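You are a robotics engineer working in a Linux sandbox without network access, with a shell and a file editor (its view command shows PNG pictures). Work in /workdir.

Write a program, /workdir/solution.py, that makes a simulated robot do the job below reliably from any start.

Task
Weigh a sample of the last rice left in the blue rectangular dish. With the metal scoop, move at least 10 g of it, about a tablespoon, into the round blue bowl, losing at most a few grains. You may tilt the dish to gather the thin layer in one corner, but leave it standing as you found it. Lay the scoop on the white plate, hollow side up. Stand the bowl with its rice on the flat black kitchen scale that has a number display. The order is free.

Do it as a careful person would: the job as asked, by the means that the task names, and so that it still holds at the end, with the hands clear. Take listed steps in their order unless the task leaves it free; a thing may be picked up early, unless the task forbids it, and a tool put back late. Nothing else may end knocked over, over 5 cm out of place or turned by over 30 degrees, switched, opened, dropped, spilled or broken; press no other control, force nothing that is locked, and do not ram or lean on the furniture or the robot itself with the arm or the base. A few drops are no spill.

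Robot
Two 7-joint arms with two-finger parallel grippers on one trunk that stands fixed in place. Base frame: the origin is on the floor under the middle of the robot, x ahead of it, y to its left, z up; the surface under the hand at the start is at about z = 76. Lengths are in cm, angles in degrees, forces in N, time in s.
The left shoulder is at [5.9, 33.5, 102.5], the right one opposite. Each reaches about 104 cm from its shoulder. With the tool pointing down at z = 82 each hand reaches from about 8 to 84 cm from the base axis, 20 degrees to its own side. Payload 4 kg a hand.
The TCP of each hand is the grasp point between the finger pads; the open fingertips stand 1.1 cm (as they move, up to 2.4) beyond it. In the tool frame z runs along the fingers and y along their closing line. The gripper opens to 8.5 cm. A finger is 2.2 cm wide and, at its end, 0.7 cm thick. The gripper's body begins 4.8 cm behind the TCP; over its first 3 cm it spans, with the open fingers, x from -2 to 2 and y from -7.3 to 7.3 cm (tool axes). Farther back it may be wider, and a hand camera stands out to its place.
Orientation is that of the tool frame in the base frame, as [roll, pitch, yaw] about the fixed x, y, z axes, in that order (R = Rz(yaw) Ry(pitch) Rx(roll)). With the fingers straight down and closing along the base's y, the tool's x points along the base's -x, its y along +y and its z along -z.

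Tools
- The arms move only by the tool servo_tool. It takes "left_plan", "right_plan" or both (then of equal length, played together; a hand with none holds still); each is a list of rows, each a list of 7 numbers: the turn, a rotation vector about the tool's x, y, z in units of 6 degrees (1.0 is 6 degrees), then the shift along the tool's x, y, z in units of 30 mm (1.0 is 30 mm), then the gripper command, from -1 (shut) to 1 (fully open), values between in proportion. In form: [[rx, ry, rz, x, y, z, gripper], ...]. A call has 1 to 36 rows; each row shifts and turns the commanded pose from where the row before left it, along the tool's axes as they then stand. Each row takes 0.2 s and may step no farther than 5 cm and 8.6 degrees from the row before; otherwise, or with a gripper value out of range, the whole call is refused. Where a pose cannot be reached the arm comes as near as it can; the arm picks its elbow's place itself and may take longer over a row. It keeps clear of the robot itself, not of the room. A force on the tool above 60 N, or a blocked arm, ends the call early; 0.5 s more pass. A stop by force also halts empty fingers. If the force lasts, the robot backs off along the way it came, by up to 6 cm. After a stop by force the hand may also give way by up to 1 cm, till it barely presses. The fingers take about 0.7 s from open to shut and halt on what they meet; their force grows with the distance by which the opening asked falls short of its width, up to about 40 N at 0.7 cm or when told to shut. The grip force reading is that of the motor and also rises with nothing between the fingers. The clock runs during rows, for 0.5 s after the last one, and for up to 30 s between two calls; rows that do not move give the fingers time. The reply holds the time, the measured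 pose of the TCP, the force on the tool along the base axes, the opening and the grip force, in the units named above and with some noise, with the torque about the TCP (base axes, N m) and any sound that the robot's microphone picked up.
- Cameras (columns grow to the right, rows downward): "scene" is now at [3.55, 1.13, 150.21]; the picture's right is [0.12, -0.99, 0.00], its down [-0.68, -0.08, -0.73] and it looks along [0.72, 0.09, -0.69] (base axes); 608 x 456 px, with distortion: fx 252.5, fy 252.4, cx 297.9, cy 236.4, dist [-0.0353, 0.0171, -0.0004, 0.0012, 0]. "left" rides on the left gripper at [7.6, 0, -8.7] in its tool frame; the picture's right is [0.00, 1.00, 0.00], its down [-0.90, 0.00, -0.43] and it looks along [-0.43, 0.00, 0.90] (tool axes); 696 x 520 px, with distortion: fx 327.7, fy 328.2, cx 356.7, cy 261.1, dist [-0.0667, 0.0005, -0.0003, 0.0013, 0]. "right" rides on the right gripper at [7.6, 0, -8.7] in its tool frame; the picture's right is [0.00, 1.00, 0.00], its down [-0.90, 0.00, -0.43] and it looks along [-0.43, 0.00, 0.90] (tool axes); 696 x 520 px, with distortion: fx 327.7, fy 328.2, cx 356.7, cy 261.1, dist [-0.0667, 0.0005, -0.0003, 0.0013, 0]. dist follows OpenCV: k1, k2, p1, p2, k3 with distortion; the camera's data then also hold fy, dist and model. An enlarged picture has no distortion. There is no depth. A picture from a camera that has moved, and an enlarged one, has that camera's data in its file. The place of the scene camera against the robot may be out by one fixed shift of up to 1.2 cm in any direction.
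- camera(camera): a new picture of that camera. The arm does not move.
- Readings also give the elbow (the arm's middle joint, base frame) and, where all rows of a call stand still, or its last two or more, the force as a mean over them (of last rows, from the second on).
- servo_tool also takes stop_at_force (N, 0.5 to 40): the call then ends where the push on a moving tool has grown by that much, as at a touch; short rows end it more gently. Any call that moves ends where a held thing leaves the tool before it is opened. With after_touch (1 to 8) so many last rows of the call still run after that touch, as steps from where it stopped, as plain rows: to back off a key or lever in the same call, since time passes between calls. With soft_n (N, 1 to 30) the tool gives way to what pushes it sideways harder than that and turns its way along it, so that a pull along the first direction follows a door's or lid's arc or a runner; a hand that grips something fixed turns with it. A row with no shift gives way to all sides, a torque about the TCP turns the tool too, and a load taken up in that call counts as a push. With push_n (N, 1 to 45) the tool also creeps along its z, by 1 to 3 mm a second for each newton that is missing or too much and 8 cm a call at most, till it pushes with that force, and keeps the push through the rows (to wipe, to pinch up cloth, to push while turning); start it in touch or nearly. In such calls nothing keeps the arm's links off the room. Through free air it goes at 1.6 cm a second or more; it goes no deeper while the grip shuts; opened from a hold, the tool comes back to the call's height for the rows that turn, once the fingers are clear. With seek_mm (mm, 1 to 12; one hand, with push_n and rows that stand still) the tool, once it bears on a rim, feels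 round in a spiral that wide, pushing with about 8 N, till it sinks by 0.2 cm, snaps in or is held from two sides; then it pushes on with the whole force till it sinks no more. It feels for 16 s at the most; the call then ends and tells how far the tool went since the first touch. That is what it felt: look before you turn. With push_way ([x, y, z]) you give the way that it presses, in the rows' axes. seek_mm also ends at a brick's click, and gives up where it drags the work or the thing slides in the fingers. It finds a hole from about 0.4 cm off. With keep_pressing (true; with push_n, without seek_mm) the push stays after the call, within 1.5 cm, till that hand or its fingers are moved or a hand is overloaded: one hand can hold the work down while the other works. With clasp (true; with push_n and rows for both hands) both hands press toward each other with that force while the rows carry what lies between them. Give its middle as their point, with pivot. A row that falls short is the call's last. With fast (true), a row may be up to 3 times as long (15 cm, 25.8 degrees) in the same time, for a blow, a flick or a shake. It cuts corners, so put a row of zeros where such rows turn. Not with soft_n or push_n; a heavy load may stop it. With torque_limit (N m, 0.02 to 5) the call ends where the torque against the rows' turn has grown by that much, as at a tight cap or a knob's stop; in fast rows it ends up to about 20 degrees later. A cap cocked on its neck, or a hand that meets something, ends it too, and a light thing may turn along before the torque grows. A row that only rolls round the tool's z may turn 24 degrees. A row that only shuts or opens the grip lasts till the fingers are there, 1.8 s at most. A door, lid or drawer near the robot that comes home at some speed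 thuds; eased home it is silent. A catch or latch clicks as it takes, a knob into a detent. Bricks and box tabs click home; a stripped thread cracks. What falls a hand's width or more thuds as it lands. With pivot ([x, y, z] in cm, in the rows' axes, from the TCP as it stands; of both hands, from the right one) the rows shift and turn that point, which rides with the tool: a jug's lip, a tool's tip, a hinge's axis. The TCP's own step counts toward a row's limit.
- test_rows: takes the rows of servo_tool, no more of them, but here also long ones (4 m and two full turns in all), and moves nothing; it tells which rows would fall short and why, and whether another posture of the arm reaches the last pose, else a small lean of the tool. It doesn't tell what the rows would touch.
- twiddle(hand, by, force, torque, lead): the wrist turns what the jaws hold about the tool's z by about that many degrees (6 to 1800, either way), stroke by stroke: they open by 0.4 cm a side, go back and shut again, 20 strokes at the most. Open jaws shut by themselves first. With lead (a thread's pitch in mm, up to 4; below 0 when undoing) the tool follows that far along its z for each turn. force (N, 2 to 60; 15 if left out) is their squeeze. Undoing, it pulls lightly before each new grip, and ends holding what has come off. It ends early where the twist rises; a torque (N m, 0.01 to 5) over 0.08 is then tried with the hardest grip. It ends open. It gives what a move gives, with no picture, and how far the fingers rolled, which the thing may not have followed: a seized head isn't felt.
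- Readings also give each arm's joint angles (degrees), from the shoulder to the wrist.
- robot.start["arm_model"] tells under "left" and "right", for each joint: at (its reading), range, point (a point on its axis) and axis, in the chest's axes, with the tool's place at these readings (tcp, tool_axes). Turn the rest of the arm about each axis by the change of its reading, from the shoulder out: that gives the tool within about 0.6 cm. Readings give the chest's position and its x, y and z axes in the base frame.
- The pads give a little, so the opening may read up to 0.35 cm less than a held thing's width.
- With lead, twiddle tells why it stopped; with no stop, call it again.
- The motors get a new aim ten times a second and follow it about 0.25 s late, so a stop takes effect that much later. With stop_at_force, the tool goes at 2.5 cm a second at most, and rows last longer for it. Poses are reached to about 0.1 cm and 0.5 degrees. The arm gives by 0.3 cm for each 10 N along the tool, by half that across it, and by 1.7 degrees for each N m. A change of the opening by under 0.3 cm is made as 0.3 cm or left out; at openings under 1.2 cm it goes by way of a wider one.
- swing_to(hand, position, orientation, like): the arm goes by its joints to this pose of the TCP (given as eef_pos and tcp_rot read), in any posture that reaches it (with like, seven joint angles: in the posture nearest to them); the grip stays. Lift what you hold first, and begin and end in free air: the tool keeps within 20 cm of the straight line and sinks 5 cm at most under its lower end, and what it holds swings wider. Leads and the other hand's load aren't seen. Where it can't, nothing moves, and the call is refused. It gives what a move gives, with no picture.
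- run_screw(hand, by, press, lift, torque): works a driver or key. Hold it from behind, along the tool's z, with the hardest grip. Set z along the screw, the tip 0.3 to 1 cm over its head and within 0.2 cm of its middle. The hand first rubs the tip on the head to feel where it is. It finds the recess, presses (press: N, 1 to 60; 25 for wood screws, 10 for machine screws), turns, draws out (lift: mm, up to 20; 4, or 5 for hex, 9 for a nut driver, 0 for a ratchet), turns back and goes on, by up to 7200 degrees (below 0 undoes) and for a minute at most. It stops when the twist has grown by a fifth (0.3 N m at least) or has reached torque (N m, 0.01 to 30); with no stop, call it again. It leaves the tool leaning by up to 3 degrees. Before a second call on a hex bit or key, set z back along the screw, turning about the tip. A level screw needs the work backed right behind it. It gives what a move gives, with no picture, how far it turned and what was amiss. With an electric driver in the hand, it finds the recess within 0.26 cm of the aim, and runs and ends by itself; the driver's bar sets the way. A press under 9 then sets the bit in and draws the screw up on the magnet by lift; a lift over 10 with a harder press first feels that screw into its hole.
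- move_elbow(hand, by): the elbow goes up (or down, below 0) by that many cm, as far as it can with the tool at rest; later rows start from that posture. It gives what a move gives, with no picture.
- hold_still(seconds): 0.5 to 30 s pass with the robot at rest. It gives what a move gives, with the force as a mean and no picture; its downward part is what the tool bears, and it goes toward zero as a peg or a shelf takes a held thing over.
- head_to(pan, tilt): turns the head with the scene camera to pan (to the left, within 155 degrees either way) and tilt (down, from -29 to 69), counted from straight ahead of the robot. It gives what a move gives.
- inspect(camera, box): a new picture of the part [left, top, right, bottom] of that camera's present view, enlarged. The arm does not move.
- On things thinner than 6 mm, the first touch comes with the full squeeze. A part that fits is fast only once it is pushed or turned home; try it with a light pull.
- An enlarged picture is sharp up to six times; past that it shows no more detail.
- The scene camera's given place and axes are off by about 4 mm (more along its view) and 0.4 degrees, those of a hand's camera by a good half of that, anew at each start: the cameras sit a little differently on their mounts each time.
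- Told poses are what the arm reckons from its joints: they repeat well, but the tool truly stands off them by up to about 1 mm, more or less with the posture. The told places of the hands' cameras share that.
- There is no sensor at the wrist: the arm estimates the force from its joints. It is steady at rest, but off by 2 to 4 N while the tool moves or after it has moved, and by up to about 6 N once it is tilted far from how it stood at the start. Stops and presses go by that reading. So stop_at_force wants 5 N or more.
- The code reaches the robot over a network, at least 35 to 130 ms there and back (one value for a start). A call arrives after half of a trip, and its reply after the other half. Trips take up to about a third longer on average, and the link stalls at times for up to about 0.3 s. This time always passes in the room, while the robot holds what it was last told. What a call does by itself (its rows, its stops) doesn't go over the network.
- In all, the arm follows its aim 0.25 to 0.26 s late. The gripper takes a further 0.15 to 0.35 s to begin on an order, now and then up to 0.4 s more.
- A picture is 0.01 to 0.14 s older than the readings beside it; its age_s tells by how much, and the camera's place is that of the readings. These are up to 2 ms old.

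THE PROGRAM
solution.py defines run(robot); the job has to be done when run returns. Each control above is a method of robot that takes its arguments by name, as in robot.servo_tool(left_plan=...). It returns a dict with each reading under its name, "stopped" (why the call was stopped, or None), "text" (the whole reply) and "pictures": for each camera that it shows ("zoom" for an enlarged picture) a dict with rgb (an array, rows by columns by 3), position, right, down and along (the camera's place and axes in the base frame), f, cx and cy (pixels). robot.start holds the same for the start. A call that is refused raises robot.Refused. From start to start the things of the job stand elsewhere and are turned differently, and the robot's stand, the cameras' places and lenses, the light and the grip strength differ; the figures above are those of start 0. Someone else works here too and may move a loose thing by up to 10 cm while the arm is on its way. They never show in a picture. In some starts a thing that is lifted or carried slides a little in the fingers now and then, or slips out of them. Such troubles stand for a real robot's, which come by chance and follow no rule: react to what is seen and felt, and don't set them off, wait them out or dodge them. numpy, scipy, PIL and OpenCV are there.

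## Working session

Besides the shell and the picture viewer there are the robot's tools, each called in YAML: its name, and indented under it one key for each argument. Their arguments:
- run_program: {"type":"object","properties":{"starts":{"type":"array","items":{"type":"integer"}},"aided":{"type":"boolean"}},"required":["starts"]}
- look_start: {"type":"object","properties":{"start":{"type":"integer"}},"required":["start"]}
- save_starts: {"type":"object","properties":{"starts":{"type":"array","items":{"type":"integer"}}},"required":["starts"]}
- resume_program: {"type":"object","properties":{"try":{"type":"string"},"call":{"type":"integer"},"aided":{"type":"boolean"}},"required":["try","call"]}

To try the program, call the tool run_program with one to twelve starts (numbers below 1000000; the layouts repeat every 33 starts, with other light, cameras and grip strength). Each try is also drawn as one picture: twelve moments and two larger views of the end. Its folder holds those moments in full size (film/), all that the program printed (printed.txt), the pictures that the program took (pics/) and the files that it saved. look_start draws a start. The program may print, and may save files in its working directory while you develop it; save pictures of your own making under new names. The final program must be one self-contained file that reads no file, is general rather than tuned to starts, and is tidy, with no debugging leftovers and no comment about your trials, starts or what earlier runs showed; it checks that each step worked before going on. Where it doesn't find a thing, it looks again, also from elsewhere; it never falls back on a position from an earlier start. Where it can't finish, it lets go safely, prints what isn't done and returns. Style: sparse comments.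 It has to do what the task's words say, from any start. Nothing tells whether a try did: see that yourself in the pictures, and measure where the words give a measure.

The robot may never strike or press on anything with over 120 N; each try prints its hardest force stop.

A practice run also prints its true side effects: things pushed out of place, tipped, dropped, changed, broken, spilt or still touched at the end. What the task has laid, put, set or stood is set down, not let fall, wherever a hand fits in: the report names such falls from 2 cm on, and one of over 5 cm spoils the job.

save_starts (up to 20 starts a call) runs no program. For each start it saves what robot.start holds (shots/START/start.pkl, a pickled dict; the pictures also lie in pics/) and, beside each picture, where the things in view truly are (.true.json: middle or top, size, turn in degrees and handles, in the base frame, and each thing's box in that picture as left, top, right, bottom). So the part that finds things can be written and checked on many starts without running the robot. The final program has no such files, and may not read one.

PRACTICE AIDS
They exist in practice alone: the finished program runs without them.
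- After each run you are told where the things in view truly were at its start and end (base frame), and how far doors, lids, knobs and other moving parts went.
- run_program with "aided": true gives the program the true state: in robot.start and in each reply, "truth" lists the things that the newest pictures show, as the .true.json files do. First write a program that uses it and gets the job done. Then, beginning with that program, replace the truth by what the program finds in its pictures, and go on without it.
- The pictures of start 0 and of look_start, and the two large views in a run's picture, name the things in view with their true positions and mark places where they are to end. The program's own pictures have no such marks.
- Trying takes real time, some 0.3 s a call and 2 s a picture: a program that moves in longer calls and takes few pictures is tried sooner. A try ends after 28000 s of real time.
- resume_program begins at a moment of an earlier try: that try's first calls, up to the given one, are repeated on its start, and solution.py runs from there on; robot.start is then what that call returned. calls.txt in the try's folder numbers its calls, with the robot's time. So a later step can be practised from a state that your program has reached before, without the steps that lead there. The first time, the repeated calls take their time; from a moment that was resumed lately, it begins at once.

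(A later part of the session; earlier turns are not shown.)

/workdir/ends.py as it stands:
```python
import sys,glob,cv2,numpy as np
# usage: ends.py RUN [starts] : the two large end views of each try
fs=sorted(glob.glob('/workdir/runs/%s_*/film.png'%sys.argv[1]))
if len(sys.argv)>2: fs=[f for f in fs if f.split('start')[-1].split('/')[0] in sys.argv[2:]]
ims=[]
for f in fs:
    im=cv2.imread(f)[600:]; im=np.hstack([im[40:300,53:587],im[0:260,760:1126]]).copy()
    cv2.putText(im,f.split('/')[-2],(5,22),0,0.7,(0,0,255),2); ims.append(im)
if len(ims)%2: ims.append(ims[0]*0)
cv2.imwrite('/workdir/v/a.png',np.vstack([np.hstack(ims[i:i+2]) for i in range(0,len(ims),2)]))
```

```bash
cd /workdir && cat p_job.py
```

```text
# ---------------------------------------------------------------- the job

AJAR = 0.15
CLEAR = 12.5
PLATE_FLOOR = 0.8
PAN = np.array([1.8, 0.0, 1.8])
SCOOP_SHAPE = np.vstack([box_corners((0, 4.5, 9, 13.4), (-3.8, 3.8), [0]), box_corners(np.linspace(-8.7, 13.4, 9), [0], [2])])
HAND_SHAPE = np.vstack([box_corners((-1.1, 1.1), (-3.3, 3.3), (2.1, 0)), box_corners((-1.9, 1.9), (-4.6, 4.6), [-3]),
                        box_corners((-2, 2), (-6.6, 6.6), (-5.5, -8)), box_corners((-4, 4), (-3, 3), (-12, -16))])
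PRESS_SHAPE = np.vstack([box_corners([-1], (-12, 12), [8.5]), box_corners((5, 32), (-15, 15), (0, 11))])
FINGERTIPS = box_corners((-1.1, 1.1), (-1.8, 1.8), [2.3])

# One stroke: the lip's place along the dish, its height over the table, and the scoop's pitch.
STROKE = [(-3, 3, 42), (-2.5, 0.5, 42), (0, 0.5, 34), (3, 0.5, 27), (6, 0.5, 20), (8.4, 0.5, 16), (8.2, 1.2, 14),
          (8.2, 3, 10), (8.2, 5, 8)]
LANES = (-0.5, -2.8, -1.5)

# Square cm of visible rice: worth a trip to the bowl, carried in all, and in the bowl for well over 10 g.
SOME_RICE, ENOUGH_CARRIED, ENOUGH_IN_BOWL = 4.0, 14.0, 35.0


def lip_at(frame, x, y, z, pitch):
    return frame @ shift(x, y, z) @ turn("y", pitch) @ shift(*-LIP)


def rolled(frame, z, angle, slope=50):
    """The scoop with its lip at height z, rolled about a sloping axis through the lip."""
    return frame @ shift(0, 0, z) @ turn("y", slope) @ turn("x", -angle) @ turn("y", -27.6) @ shift(*-LIP)


def gap_to_box(frame, half, points):
    return norm(np.maximum(np.abs(apply(inv(frame), points)[..., :2]) - half, 0), axis=-1).min()


def outline_block(thing, pose):
    rim = np.vstack([curve for curve, _ in thing.curves(None)])
    return apply(pose, np.vstack([rim, rim * [0.6, 0.6, 0]]))


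def lies_flat(scoop):
    return scoop[2, 3] < TABLE + 0.7 and abs(scoop[2, 0]) < 0.09


class Job:
    def __init__(self, robot):
        self.robot = robot
        self.arms = Arms(robot)
        self.places = {}
        self.hints = []             # weak fits during a search; they count where several views agree
        self.unmoved = None         # the thing that a search has just found in its old place
        self.grip = None            # the scoop's pose in the left hand
        self.first_grip = None
        self.camera_error = np.eye(4)
        self.hold = None            # the bowl's pose in the right hand
        self.strokes = 0
        self.load = 0.0
        self.carried = 0.0

    # ---- finding things

    def spot(self, view, thing, anywhere=False):
        """Update the thing's place from a view; False if it does not show there."""
        known = self.places.get(thing.name)
        free = view.free.copy()
        for other in {BOWL.name: (DISH,), SCALE.name: (DISH, BOWL)}.get(thing.name, ()):
            if other.name in self.places:
                view.hide(outline_block(other, self.places[other.name]), 2 * (thing is not BOWL))
        if thing is SCOOP and BAR.name in self.places:
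            view.hide(apply(self.places[BAR.name], PRESS_SHAPE))
        if thing is PLATE:
            view.hide_glare()
        if known is not None and not anywhere:
            box = known[:2, 3] - 12, known[:2, 3] + 12
        else:
            beside_dish = thing is PLATE or thing is SCOOP and known is None
            right = self.places[DISH.name][1, 3] + 10 if beside_dish else view.eye[1] - 48
            box = (44, right), (88, right + 96)
        fit, enough = find(view, thing, *box), thing.enough
        if known is not None:
            same = fit_on_table(view, thing, *known[:2, 3], yaw_of(known))
            if same.score > fit.score - 0.05 and same.seen > 0.3 and apart(same.pose, known)[0] < 1.2:
                fit, enough = same, enough * min(1, 0.45 + same.seen)
            if thing.name in ASKEW and (known[2, 3] > TABLE + 0.5 or anywhere and fit.score < enough):
                askew = best_of(find(view, way, known[:2, 3] - 14, known[:2, 3] + 14) for way in ASKEW[thing.name])
                if askew.score > max(fit.score + 0.05, thing.enough + 0.03):
                    fit = askew
        view.free = free
        if anywhere:
            enough *= 0.8 if sum(apart(fit.pose, hint)[0] < 1 for hint in self.hints) > 1 else 1
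            self.hints.append(fit.pose)
        if fit.score >= enough:
            self.places[thing.name] = fit.pose
        return fit.score >= enough

    def search(self, hand, thing):
        """Look for the thing from above, from several places."""
        known = self.places.get(thing.name)
        x, y = (62, SHOULDER[hand][1]) if known is None else known[:2, 3]
        self.hints = []
        for dx, dy in ((0, 0), (0, 16), (0, -16), (9, 0), (-7, 0)):
            view = self.view_from_above(hand, x + dx, y + dy)
            if self.spot(view, thing, anywhere=True):
                return view
        raise Setback(f"the {thing.name} was not found")

    def in_sight(self, hand, view, thing):
        """Follow the thing in a close view; False if the hand had to go and search for it."""
        before, trusted = self.places[thing.name], self.unmoved is thing
        self.unmoved = None
        if self.spot(view, thing) or trusted:
            return True
        self.search(hand, thing)
        if apart(before, self.places[thing.name])[0] < 2:
            self.unmoved = thing
        return False

    def view_from_above(self, hand, x, y):
        if hand == "right" and self.hold is not None:
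            self.carry_bowl(shift(-5, 0, 12) @ self.bowl_aloft(x, y), cm=2.5)
            return self.look_past_bowl()
        if hand == "right" and self.grip is not None:
            self.wait_over_dish()
        self.rise(hand, TABLE + 16)
        beside_scoop = hand == "left" and self.grip is not None
        pose = self.arms.overlook(hand, x - 20 * beside_scoop, y, 100 if hand == "left" else -70)
        self.arms.move(hand, pose, by_joints=True)
        return self.look_past_scoop() if beside_scoop else self.arms.look(hand)

    def rise(self, hand, height=TABLE + 24):
        tool = self.arms.pose(hand)
        if tool[2, 3] < height - 1:
            self.arms.move(hand, shift(0, 0, height - tool[2, 3]) @ tool)

    def lookout(self):
        """From here the right hand sees into the bowl and leaves room for the scoop."""
        bowl = self.places[BOWL.name][:3, 3]
        return self.arms.aim("right", bowl + [-10, -19, 45], bowl, -70)

    def survey(self):
        arms = self.arms
        arms.unwind("left", arms.overlook("left", 62, 32, 10))
        arms.unwind("right", arms.overlook("right", 62, -22, 0))
        views = {hand: arms.look(hand) for hand in SHOULDER}
        self.spot(views["right"], BAR)
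        for hand, thing in (("left", DISH), ("right", SCALE), ("right", BOWL), ("left", SCOOP), ("left", PLATE)):
            if not self.spot(views[hand], thing) and not (thing is DISH and self.spot(views["right"], thing)):
                self.search(hand, thing)

    # ---- taking the scoop

    def gap(self, points):
        """How far the points stay from the dish and the plate, sideways, where they are not above them."""
        gaps = [20.0]
        low = points[points[:, 2] < TABLE + 6.8]
        if len(low):
            gaps += [gap_to_box(self.places[DISH.name], half, low) for half in ((10.6, 9), (13, 5))]
        low = points[points[:, 2] < TABLE + 2.6]
        if len(low):
            gaps.append(norm(low[:, :2] - self.places[PLATE.name][:2, 3], axis=1).min() - 10)
        return min(gaps)

    def working_grasp(self, scoop):
        """The hand's pose on the handle, slanting from behind, or None where the arm cannot get there."""
        for lean in range(52, 43, -1):
            tool = hand_pose((scoop @ PINCH)[:3, 3], yaw_of(scoop) + 180, lean) @ shift(0, 0, -0.8)
            if wrist_reach("left", tool) > 25.3:
                usable = lies_flat(scoop) and -100 < yaw_of(scoop) < 70 and wrist_reach("left", tool) < 66
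                return tool if usable and self.gap(apply(tool, HAND_SHAPE)) > 0.3 else None
        return None

    def close_on_scoop(self, grasp_for):
        """Come down on the handle and shut; False if the scoop turned out to lie elsewhere."""
        arms = self.arms
        before = self.places[SCOOP.name]
        tool = grasp_for(before)
        arms.fingers["left"] = AJAR
        arms.play({"left": arms.route("left", [shift(0.5, 0, 14) @ tool, shift(0, 0, 5) @ tool], by_joints=True),
                   "right": arms.route("right", [self.lookout()], by_joints=True)})
        if not self.in_sight("left", arms.look("left"), SCOOP):
            return False
        scoop = self.places[SCOOP.name]
        if norm(apply(scoop, PINCH[:3, 3]) - apply(before, PINCH[:3, 3])) > 2 or apart(level(scoop), level(before))[1] > 12:
            self.rise("left", tool[2, 3] + 14)
            return False
        better = grasp_for(scoop)
        tool = level(scoop) @ inv(level(before)) @ tool if better is None else better
        if arms.move("left", shift(0, 0, 2.8) @ tool, tool, cm=2, stop_at_force=10):
            arms.move("left", shift(0, 0, 0.3) @ arms.pose("left"))
        if not 1.1 < arms.set_fingers("left", SHUT) < 2.7:
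            raise Setback("the fingers missed the scoop's handle")
        self.grip = self.first_grip = inv(arms.pose("left")) @ scoop
        self.load = 0.0
        return True

    def take_scoop(self):
        for _ in range(6):
            if self.working_grasp(self.places[SCOOP.name]) is None:
                self.turn_scoop_round()
            elif self.close_on_scoop(self.working_grasp):
                self.learn_camera_error()
                self.arms.move("left", shift(0.3, 0, 13) @ self.arms.pose("left"), cm=3)
                return
        raise Setback("the scoop could not be taken")

    def learn_camera_error(self):
        """The scoop still lies on the table, so any height or pitch seen in it is the camera's error."""
        self.camera_error = np.eye(4)
        self.look_past_scoop(margin=0)
        tool = self.arms.pose("left")
        seen = tool @ self.grip
        levelling = motion([*seen[:2, 3], TABLE + LYING[0][2, 3], *swing(seen[:3, 0], seen[:3, 0] * [1, 1, 0])])
        true = levelling @ shift(*-seen[:3, 3]) @ seen
        cm, degrees = apart(seen, true)
        if cm < 0.6 and degrees < 3:
            self.camera_error = inv(tool) @ true @ inv(seen) @ tool
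        self.grip = self.first_grip = self.camera_error @ self.grip

    def free_places(self):
        """Places between the dish and the plate where the scoop could lie ready for the working grasp, best first."""
        dish = self.places[DISH.name]
        middle = apply(self.places[SCOOP.name], (2.3, 0, 0))
        rated = []
        for yaw in range(-60, 21, 20):
            options = []
            for x in dish[0, 3] + np.arange(-3, 6, 2):
                for y in dish[1, 3] + np.arange(17, 45, 1.5):
                    place = standing(x, y, yaw) @ shift(-2.3, 0, 0) @ LYING[0]
                    gap = self.gap(apply(place, SCOOP_SHAPE))
                    in_row = apply(place, SCOOP_SHAPE)[:, 0].max() < dish[0, 3] + 13
                    tool = self.working_grasp(place) if gap > 1 and in_row else None
                    if tool is not None:
                        gap = min(gap, self.gap(apply(tool, HAND_SHAPE)), 4)
                        options.append((0.1 * np.hypot(x - middle[0], y - middle[1]) + 0.01 * abs(yaw + 20) - 2 * gap
                                        + max(0, 31 - wrist_reach("left", tool)), place))
            rated += sorted(options, key=lambda option: option[0])[:1]
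        return [place for _, place in sorted(rated, key=lambda option: option[0])]

    def turn_scoop_round(self):
        """Take the scoop from straight above and lay it down again with its handle toward the arm."""
        def from_above(scoop):
            return hand_pose(apply(scoop, (-1.9, 0, 2.05)) + 0.7 * UP, yaw_of(scoop) + side)

        now = self.places[SCOOP.name]
        for place in self.free_places():
            for side in (180, 0):
                if self.arms.can_reach("left", from_above(now), from_above(place)):
                    if self.close_on_scoop(from_above):
                        self.first_grip = inv(from_above(place)) @ place
                        self.arms.move("left", shift(0, 0, 9) @ self.arms.pose("left"), cm=2.5)
                        self.lay_scoop_at(place)
                    return
        for thing in (SCOOP, PLATE, DISH):
            self.search("left", thing)
        raise Setback("there was no room to turn the scoop round")

    # ---- putting the scoop down

    def laying_pose(self, place):
        """The hand's pose that lays the scoop there; much sag or twist is left to the table to take out."""
        pinch = (self.grip @ PINCH)[:3, 3]
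        usual = place @ inv(self.first_grip)
        slip = Rotation.from_matrix((self.first_grip @ inv(self.grip))[:3, :3]).as_rotvec(degrees=True)
        tool = usual @ motion([0, 0, 0, *slip * min(1, 10 / (norm(slip) + 1e-9))])
        tool[:3, 3] += (place @ PINCH)[:3, 3] - apply(tool, pinch)
        return shift(0, 0, max(0.05, place[2, 3] + 0.2 - apply(tool, FINGERTIPS)[:, 2].min())) @ tool

    def lay_scoop_at(self, place):
        """Any turning is done toward the table's front, away from the appliances."""
        def drawn_back(tool):
            return shift(min(0, self.places[DISH.name][0, 3] - 2 - apply(tool, middle)[0]), 0, 0) @ tool

        middle = apply(self.grip, (2.3, 0, 1.5))
        above = shift(0, 0, 9) @ self.laying_pose(place)
        self.arms.move("left", drawn_back(self.arms.pose("left")))
        self.arms.move("left", drawn_back(above), above, degrees=7, about=middle, by_joints=True)
        self.put_scoop_down(place)

    def put_scoop_down(self, place):
        arms = self.arms
        self.feel_scoop()
        tool = self.laying_pose(place)
        arms.move("left", shift(0, 0, 2) @ tool, cm=2)
        arms.move("left", tool, cm=0.5, stop_at_force=12)
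        arms.set_fingers("left", AJAR)
        self.grip = None
        self.places[SCOOP.name] = place
        arms.move("left", shift(0, 0, 4) @ tool, shift(0, 0, 12) @ tool, cm=3)

    def place_on_plate(self):
        x, y = self.places[PLATE.name][:2, 3]
        options = [standing(x, y, yaw) @ shift(-4.8, 0, PLATE_FLOOR) @ LYING[0] for yaw in range(-70, 11, 10)]
        return min(options, key=lambda place: abs(wrist_reach("left", place @ inv(self.first_grip)) - 40))

    def lay_scoop(self):
        if self.grip is None:
            self.take_scoop()
        if self.load:
            self.hover(DISH, lambda: lip_at(self.dish_frame(), 2, -1, CLEAR, 8), cm=2, degrees=4)
            self.tip_out(self.dish_frame() @ shift(2, -1, 0))
        self.hover(PLATE, lambda: shift(0, 0, 10) @ self.laying_pose(self.place_on_plate()) @ self.grip, by_joints=True)
        self.put_scoop_down(self.place_on_plate())
        view = self.search("left", SCOOP)
        scoop = self.places[SCOOP.name]
        view.hide(apply(scoop, SCOOP_SHAPE + [0, 0, 1.5]), 4)
        self.spot(view, PLATE)
        if norm((apply(scoop, (4.8, 0, 0)) - self.places[PLATE.name][:3, 3])[:2]) > 3.5:
            raise Setback("the scoop is not on the plate")

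    # ---- scooping and pouring

    def carry(self, *poses, **options):
        self.arms.move("left", *(pose @ inv(self.grip) for pose in poses), about=apply(self.grip, LIP), **options)

    def feel_scoop(self):
        if self.arms.opening("left") < 0.9:
            raise Setback("the scoop slipped out of the fingers")

    def look_past_scoop(self, margin=0.13):
        """Measure how the scoop sits in the fingers, and give the view with the scoop blanked out."""
        self.feel_scoop()
        view = self.arms.look("left")
        fit = fit_held_scoop(view, view.tool @ inv(self.camera_error) @ self.grip, margin)
        if fit.score < 0.6:
            raise Setback("the scoop is not seen in the fingers")
        self.grip = self.camera_error @ inv(view.tool) @ fit.pose
        view.load = grain_area(view, fit.pose @ shift(11.4, 0, 0.6), 3, 3.5, lambda x, y: (x < 1) & (np.abs(y) < 2.2))
        view.hide(apply(fit.pose, np.vstack([SCOOP_RIM, box_corners((0, 14), (-2.6, 2.6), (0, 2))])), 6)
        view.hide(apply(fit.pose, box_corners((-8.7, 0), (-1.2, 1.2), [2.3])), 6)
        return view

    def wait_over_dish(self):
        self.carry(lip_at(self.dish_frame(), -4, -1, CLEAR, 20), cm=3, by_joints=not self.load)

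    def watch_bowl(self):
        view = self.arms.enlarge("right", self.places[BOWL.name][:3, 3] + 4 * UP, 16)
        view.hide(apply(self.arms.pose("left") @ self.grip, np.vstack([SCOOP_RIM, SCOOP_SHAPE])), 12)
        return view

    def hover(self, thing, pose_for, **options):
        """Bring the scoop over the thing until a look finds both as they were expected."""
        arms = self.arms
        for _ in range(6):
            if apart(arms.pose("right"), self.lookout())[0] > 2:
                arms.move("right", self.lookout(), by_joints=True)
            self.carry(pose_for(), **options)
            hand, view = "left", self.look_past_scoop()
            scoop = arms.pose("left") @ self.grip
            if thing is BOWL:
                hand, view = "right", self.watch_bowl()
            if self.in_sight(hand, view, thing) and norm((apply(scoop, LIP) - apply(pose_for(), LIP))[:2]) < 2.5:
                return
        raise Setback(f"the scoop could not be brought over the {thing.name}")

    def dish_frame(self):
        """On the table under the dish's middle, with x along the dish toward the robot's right."""
        dish = self.places[DISH.name]
        return standing(*dish[:2, 3], -90 + wrap(2 * (yaw_of(dish) + 90)) / 2)

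    def too_near_press(self, point):
        """How far to draw back a lip at that point so that the scoop's side clears the sandwich press's handle."""
        if BAR.name not in self.places:
            return np.clip(point[0] - self.places[DISH.name][0, 3] - 0.5, 0, 3)
        x, y, _ = apply(inv(self.places[BAR.name]), point)
        return np.clip(x + 6.3, 0, 3) * (abs(y) < 20)

    def dig(self):
        """One stroke along the dish's floor, which gathers the rice against the far end."""
        lane = LANES[self.strokes % len(LANES)]
        self.hover(DISH, lambda: lip_at(self.dish_frame(), 0, lane, CLEAR, 24), by_joints=True)
        cm, degrees = apart(self.grip @ PINCH, self.first_grip @ PINCH)
        if cm > 1.8 or degrees > 22:
            for place in self.free_places()[:1]:
                self.lay_scoop_at(place)
                return
        self.strokes += 1
        dish = self.dish_frame()
        lane = min(lane, -self.too_near_press(dish[:3, 3]))
        path = [lip_at(dish, x, lane, z, pitch) for x, z, pitch in STROKE]
        self.carry(path[0], cm=2.5)
        self.carry(*path[1:], cm=0.8, degrees=3)
        self.carry(lip_at(dish, 7.5, lane, CLEAR, 8), cm=1.5)
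        load = self.look_past_scoop().load
        self.load = load if load >= SOME_RICE else 0.0

    def pouring_frame(self):
        """On the table under the bowl, clear of the press, with x pointing away from the dish as reach allows."""
        spot = self.places[BOWL.name][:3, 3] + [0, -1.2, 0]
        spot[0] -= self.too_near_press(spot)
        x, y, _ = spot - self.places[DISH.name][:3, 3] - [-2, 15, 0]
        first = np.clip(np.degrees(np.arctan2(y, x)), -100, -60)
        for yaw in np.arange(first, -45, 4):
            frame = standing(*spot[:2], yaw)
            if wrist_reach("left", rolled(frame, 0, 175) @ inv(self.grip)) < 62:
                break
        return frame

    def tip_out(self, frame):
        """The rice clings until the scoop is past upright, which the arm reaches by rolling it round its lip."""
        self.carry(*(rolled(frame, 6.5 - angle / 90, angle) for angle in range(0, 176, 25)), cm=3)
        self.carry(rolled(frame, 6.5, 175, 40), rolled(frame, 9.5, 175, 18), cm=2, degrees=4)
        remains = self.look_past_scoop().load
        self.carry(rolled(frame, CLEAR, 175))
        if remains > self.load / 2:
            raise Setback("the rice did not leave the scoop")
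        self.load = 0.0

    def pour(self):
        load = self.load
        self.hover(BOWL, lambda: lip_at(self.pouring_frame(), 0, 0, CLEAR, 8), cm=2, degrees=4)
        self.tip_out(self.pouring_frame())
        self.carried += load

    def rice_in_bowl(self):
        """Square cm of rice in the bowl, seen by the right hand while the scoop waits over the dish."""
        self.wait_over_dish()
        view = self.watch_bowl()
        if not self.spot(view, BOWL):
            self.search("right", BOWL)
            view = self.watch_bowl()
        return grain_area(view, self.places[BOWL.name] @ shift(0, 0, 1.8), 7, 7, lambda x, y: np.hypot(x, y) < 5.2)

    def move_rice(self):
        for _ in range(16):
            if self.grip is None:
                self.take_scoop()
            if not self.load and self.strokes < 8:
                self.dig()
            if self.load:
                self.pour()
                if self.carried > ENOUGH_CARRIED and self.rice_in_bowl() > ENOUGH_IN_BOWL:
                    return
        raise Setback("too little rice reached the bowl")

    # ---- the bowl

    def way_out(self):
        """The shortest slide that takes the bowl from under the sandwich press's handle."""
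        centre = self.places[BOWL.name][:3, 3]
        if centre[2] > TABLE + 0.5:
            return np.zeros(3)
        if BAR.name not in self.places:
            return np.array([min(0, self.places[DISH.name][0, 3] - 3 - centre[0]), 0, 0])

        def cost(step):
            at = centre + step
            bar = gap_to_box(self.places[BAR.name] @ shift(2.6, 0, 0), (4, 11.5), at) - 7.5
            dish = min(gap_to_box(self.places[DISH.name], half, at) for half in ((10.6, 9), (13, 4.5))) - 7.5
            scale = gap_to_box(self.places[SCALE.name], (11, 8.5), at) - 5.6
            return norm(step) + 10 * (max(0, 1.2 - bar) + max(0, 0.5 - dish) + max(0, 0.5 - scale))

        return min((np.array([x, y, 0]) for x in np.arange(-10, 0.1, 0.5) for y in np.arange(-6, 0.1, 0.5)), key=cost)

    def take_bowl(self):
        arms = self.arms
        grasp = RIM @ turn("y", -17) @ hand_pose((0, 0, 0), -90)
        arms.fingers["right"] = AJAR
        view = self.search("right", BOWL)
        self.spot(view, SCALE)
        self.spot(view, BAR)
        for _ in range(6):
            before = self.places[BOWL.name]
            arms.move("right", before @ grasp @ shift(0, 0, -14), before @ grasp @ shift(0, 0, -6), by_joints=True)
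            if self.in_sight("right", arms.look("right"), BOWL) and apart(before, self.places[BOWL.name])[0] < 1.5:
                break
        else:
            raise Setback("the bowl could not be taken")
        bowl = self.places[BOWL.name]
        arms.move("right", bowl @ grasp @ shift(0, 0, -4), bowl @ grasp, cm=2)
        if not 0.4 < arms.set_fingers("right", SHUT) < 2.4:
            raise Setback("the fingers missed the bowl's rim")
        self.hold = inv(arms.pose("right")) @ bowl
        out = shift(*self.way_out())
        del self.places[BOWL.name]
        self.carry_bowl(shift(0, 0, 0.25) @ out @ bowl, self.bowl_aloft(*(out @ bowl)[:2, 3]), cm=1.2)

    def bowl_aloft(self, x, y):
        """The bowl sags in the fingers, so it is carried with its far side turned up a little."""
        return shift(x, y, TABLE + 4.5) @ RIM @ turn("y", -6) @ inv(RIM)

    def carry_bowl(self, *poses, **options):
        self.arms.move("right", *(pose @ inv(self.hold) for pose in poses), **options)

    def look_past_bowl(self):
        view = self.arms.look("right")
        fit = fit_held_bowl(view, view.tool @ self.hold)
        if self.arms.opening("right") < 0.4 or fit.score < 0.55:
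            raise Setback("the bowl is not seen in the fingers")
        self.hold = inv(view.tool) @ fit.pose
        view.hide(apply(fit.pose, np.vstack([ring(7.5, 6.8), ring(7, 4), ring(4, 0)])), 6)
        return view

    def bring_bowl_over_scale(self):
        for _ in range(6):
            pan = apply(self.places[SCALE.name], PAN)
            x, y = (self.arms.pose("right") @ self.hold)[:2, 3]
            self.carry_bowl(self.bowl_aloft(min(x, pan[0]), pan[1] + np.clip(y - pan[1], -4, 4)),
                            self.bowl_aloft(*pan[:2]), cm=2.5)
            if self.in_sight("right", self.look_past_bowl(), SCALE):
                if norm(apply(self.places[SCALE.name], PAN) - pan) < 1.5:
                    return
        raise Setback("the scale was not found under the bowl")

    def put_bowl_down(self, point):
        arms = self.arms
        self.carry_bowl(shift(*point + 1.2 * UP), cm=1.5)
        self.carry_bowl(shift(*point - 0.3 * UP), cm=0.5, stop_at_force=9)
        arms.set_fingers("right", AJAR)
        self.hold = None
        self.places[BOWL.name] = shift(*point)
        arms.move("right", arms.pose("right") @ shift(0, 0, -12))

    def weigh(self):
        if self.hold is None:
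            self.take_bowl()
        self.bring_bowl_over_scale()
        self.put_bowl_down(apply(self.places[SCALE.name], PAN))
        self.spot(self.search("right", BOWL), SCALE)
        bowl = self.places[BOWL.name]
        if norm(bowl[:3, 3] - apply(self.places[SCALE.name], PAN)) > 3 or bowl[2, 2] < 0.99:
            raise Setback("the bowl does not stand on the scale")

    # ---- setbacks

    def regroup(self):
        """See what the hands still hold and lift them clear."""
        arms = self.arms
        if self.grip is not None and arms.set_fingers("left", SHUT) < 0.9:
            scoop = arms.pose("left") @ self.grip
            self.places[SCOOP.name] = standing(*scoop[:2, 3], yaw_of(scoop)) @ shift(0, 0, 1)
            self.grip, self.load = None, 0.0
            arms.fingers["left"] = AJAR
            self.search("left", SCOOP)
        if self.hold is not None and arms.set_fingers("right", SHUT) < 0.4:
            self.places[BOWL.name] = standing(*(arms.pose("right") @ self.hold)[:2, 3]) @ shift(0, 0, 1)
            self.hold = None
            arms.fingers["right"] = AJAR
            self.search("right", BOWL)
        for hand, held in (("left", self.grip), ("right", self.hold)):
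            if held is None and arms.fingers[hand] == SHUT:
                arms.set_fingers(hand, AJAR)
            if held is None or hand == "left":
                self.rise(hand)

    def let_go(self):
        """Put down whatever is still held."""
        if self.grip is not None:
            self.lay_scoop_at((self.free_places() + [self.place_on_plate()])[0])
        if self.hold is not None:
            pan = apply(self.places[SCALE.name], PAN)
            self.carry_bowl(self.bowl_aloft(*pan[:2]), cm=2.5)
            self.put_bowl_down(pan)

    def attempt(self, step, tries=4):
        for _ in range(tries):
            try:
                step()
                return True
            except Setback as setback:
                print(f"Setback: {setback}.")
            try:
                self.regroup()
            except Setback as setback:
                print(f"Setback: {setback}.")
        return False


def run(robot):
    job = Job(robot)
    if not job.attempt(job.survey, 2):
        print("Not done: any of the job, as not all of its things were found.")
        return
    if not job.attempt(job.move_rice, 5):
        print("Not done: moving 10 g of rice into the bowl.")
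    if not job.attempt(job.lay_scoop):
        print("Not done: laying the scoop on the plate.")
    if not job.attempt(job.weigh):
        print("Not done: standing the bowl on the scale.")
    job.attempt(job.let_go, 2)
```

```bash
cd /workdir && cat p_dev.py && python3 ends.py 020 && ls runs | tail -30
```

```text
# ================================================================ DEV ONLY
import glob as _glob, pickle as _pk, time as _tm, sys as _sys
np.set_printoptions(precision=2, suppress=True, linewidth=200)
import builtins as _bi
def print(*a, **k):
    with open('log.txt', 'a') as f: _bi.print(*a, file=f)
    if a and str(a[0]).startswith(('Setback', 'Not done', 'Traceback')): _bi.print(*a)
_D = {'n': 0, 'truth': {}, 'clock': 0}
_NAMES = {'dish': 'oven dish', 'bowl': 'cereal bowl', 'plate': 'side plate', 'scale': 'kitchen scale', 'scoop': 'flour scoop'}
class _Proxy:
    def __init__(s, r):
        s._r = r; s.start = r.start; s.Refused = r.Refused; s._old = None
        if globals().get('_REPLAY'):
            s._old = _glob.glob('/workdir/runs/%s_*' % _REPLAY[0])[0]; s.start = _pk.load(open(s._old + '/start.pkl', 'rb'))
        _pk.dump(dict(s.start), open('start.pkl', 'wb'))
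    def __getattr__(s, name):
        f = getattr(s._r, name)
        def call(**kw):
            _D['n'] += 1; fn = '%s%03d.pkl' % ('c' if name in ('camera', 'inspect') else 's', _D['n'])
            if s._old and _D['n'] <= _REPLAY[1]: r = _pk.load(open(s._old + '/' + fn, 'rb'))
            else:
                try: r = f(**kw)
                except s.Refused as e: r = {'refused': str(e)}
            _pk.dump(dict(r), open(fn, 'wb'))
            if 'refused' in r: print('#%d %s REFUSED %s' % (_D['n'], name, r['refused'])); raise s.Refused(r['refused'])
            if r.get('clock', 0) > globals().get('_LIMIT', 330) and name == 'servo_tool': raise RuntimeError('dev time limit')
            t = r.get('truth')
            if t: _D['truth'] = {x['name']: x for x in (t['things'] if isinstance(t, dict) else t)}
            who = '/'.join(fr.f_code.co_name for fr in (_sys._getframe(k) for k in (4, 3, 2)) if fr.f_code.co_name not in ('move', 'play', 'look', 'carry', 'call', 'w'))
            if name == 'servo_tool':
                for h in ('left', 'right'):
                    if h + '_plan' in kw:
                        print('#%d t=%.1f %s %s rows=%d' % (_D['n'], r['clock'], who, h, len(kw[h + '_plan'])), r[h + '_eef_pos'], 'F', r[h + '_ft_force'], 'op', r[h + '_opening'], r[h + '_gripper_force'], [int(a) for a in r[h + '_joint angles']], r['stopped'] or '')
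                if r['stopped'] or 'out of reach' in r['text'] or 'sound' in r['text'] or 'heard' in r['text']: print('   TEXT', r['text'][:500].replace('\n', ' | '))
            elif name in ('camera', 'inspect'):
                print('#%d %s %s' % (_D['n'], who, kw))
            else: print('#%d t=%.1f %s' % (_D['n'], r['clock'], name), kw.get('hand'), r.get(str(kw.get('hand')) + '_joint angles'))
            return r
        return call
def _wrap(owner, name, show):
    f = owner[name] if isinstance(owner, dict) else getattr(owner, name)
    def w(*a, **k):
        r = f(*a, **k); show(r, *a, **k); return r
    owner.__setitem__(name, w) if isinstance(owner, dict) else setattr(owner, name, w)
def _show_find(f, view, thing, low, high):
    t = _D['truth'].get(_NAMES.get(thing.name))
    c = apply(level(f.pose), (2.25, 0.45, 0)) if thing.name == 'scoop' else f.pose[:3, 3]
    print('    find %s %.2f seen %.2f' % (thing.name, f.score, f.seen), c[:2], '%.0f' % yaw_of(f.pose), ('err', c[:2] - t['centre'][:2], t['yaw'], t['tilt']) if t else '')
def _show_held(f, view, expected, margin):
    D = inv(expected @ PINCH) @ f.pose @ PINCH; t = _D['truth'].get('flour scoop')
    c = apply(f.pose @ inv(LYING[0]), [[2.25, 0.45, 2.07], [-4.35, 0.4, 2.5]])
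    print('    held %.2f' % f.score, D[:3, 3], Rotation.from_matrix(D[:3, :3]).as_rotvec(degrees=True).round(1), 'lip', apply(f.pose, LIP), ('err', c[0] - t['centre'], c[1] - t['handles'][0], t['centre']) if t else '')
_wrap(globals(), 'find', _show_find); _wrap(globals(), 'fit_held_scoop', _show_held)
_wrap(globals(), 'fit_held_bowl', lambda f, v, e: print('    heldbowl %.2f' % f.score, apply(f.pose, (0, 0, 3.4)), np.degrees(f.pose[:2, 2]), _D['truth'].get('cereal bowl')))
_wrap(globals(), 'grain_area', lambda r, *a, **k: print('    grain %.1f' % r))
_wrap(Job, 'spot', lambda r, s, v, th, **k: print('    spot', th.name, r, s.places[th.name][:2, 3] if r else ''))
_run = run
def run(robot):
    p = _Proxy(robot)
    try: (globals().get('_experiment') or _run)(p)
    except Exception:
        import traceback; print(traceback.format_exc())
    print('END')
    try:
        p.inspect(camera='scene', box=[330, 130, 608, 338])
    except Exception as e: print(e)
015_start12
016_start1
017_start4
018_start2
018_start32
018_start9
019_start69
019_start71
019_start72
019_start81
019_start83
019_start84
019_start88
019_start89
019_start90
019_start93
019_start96
019_start97
020_start100
020_start102
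020_start103
020_start106
020_start107
020_start109
020_start110
020_start111
020_start116
020_start122
020_start130
020_start99
```

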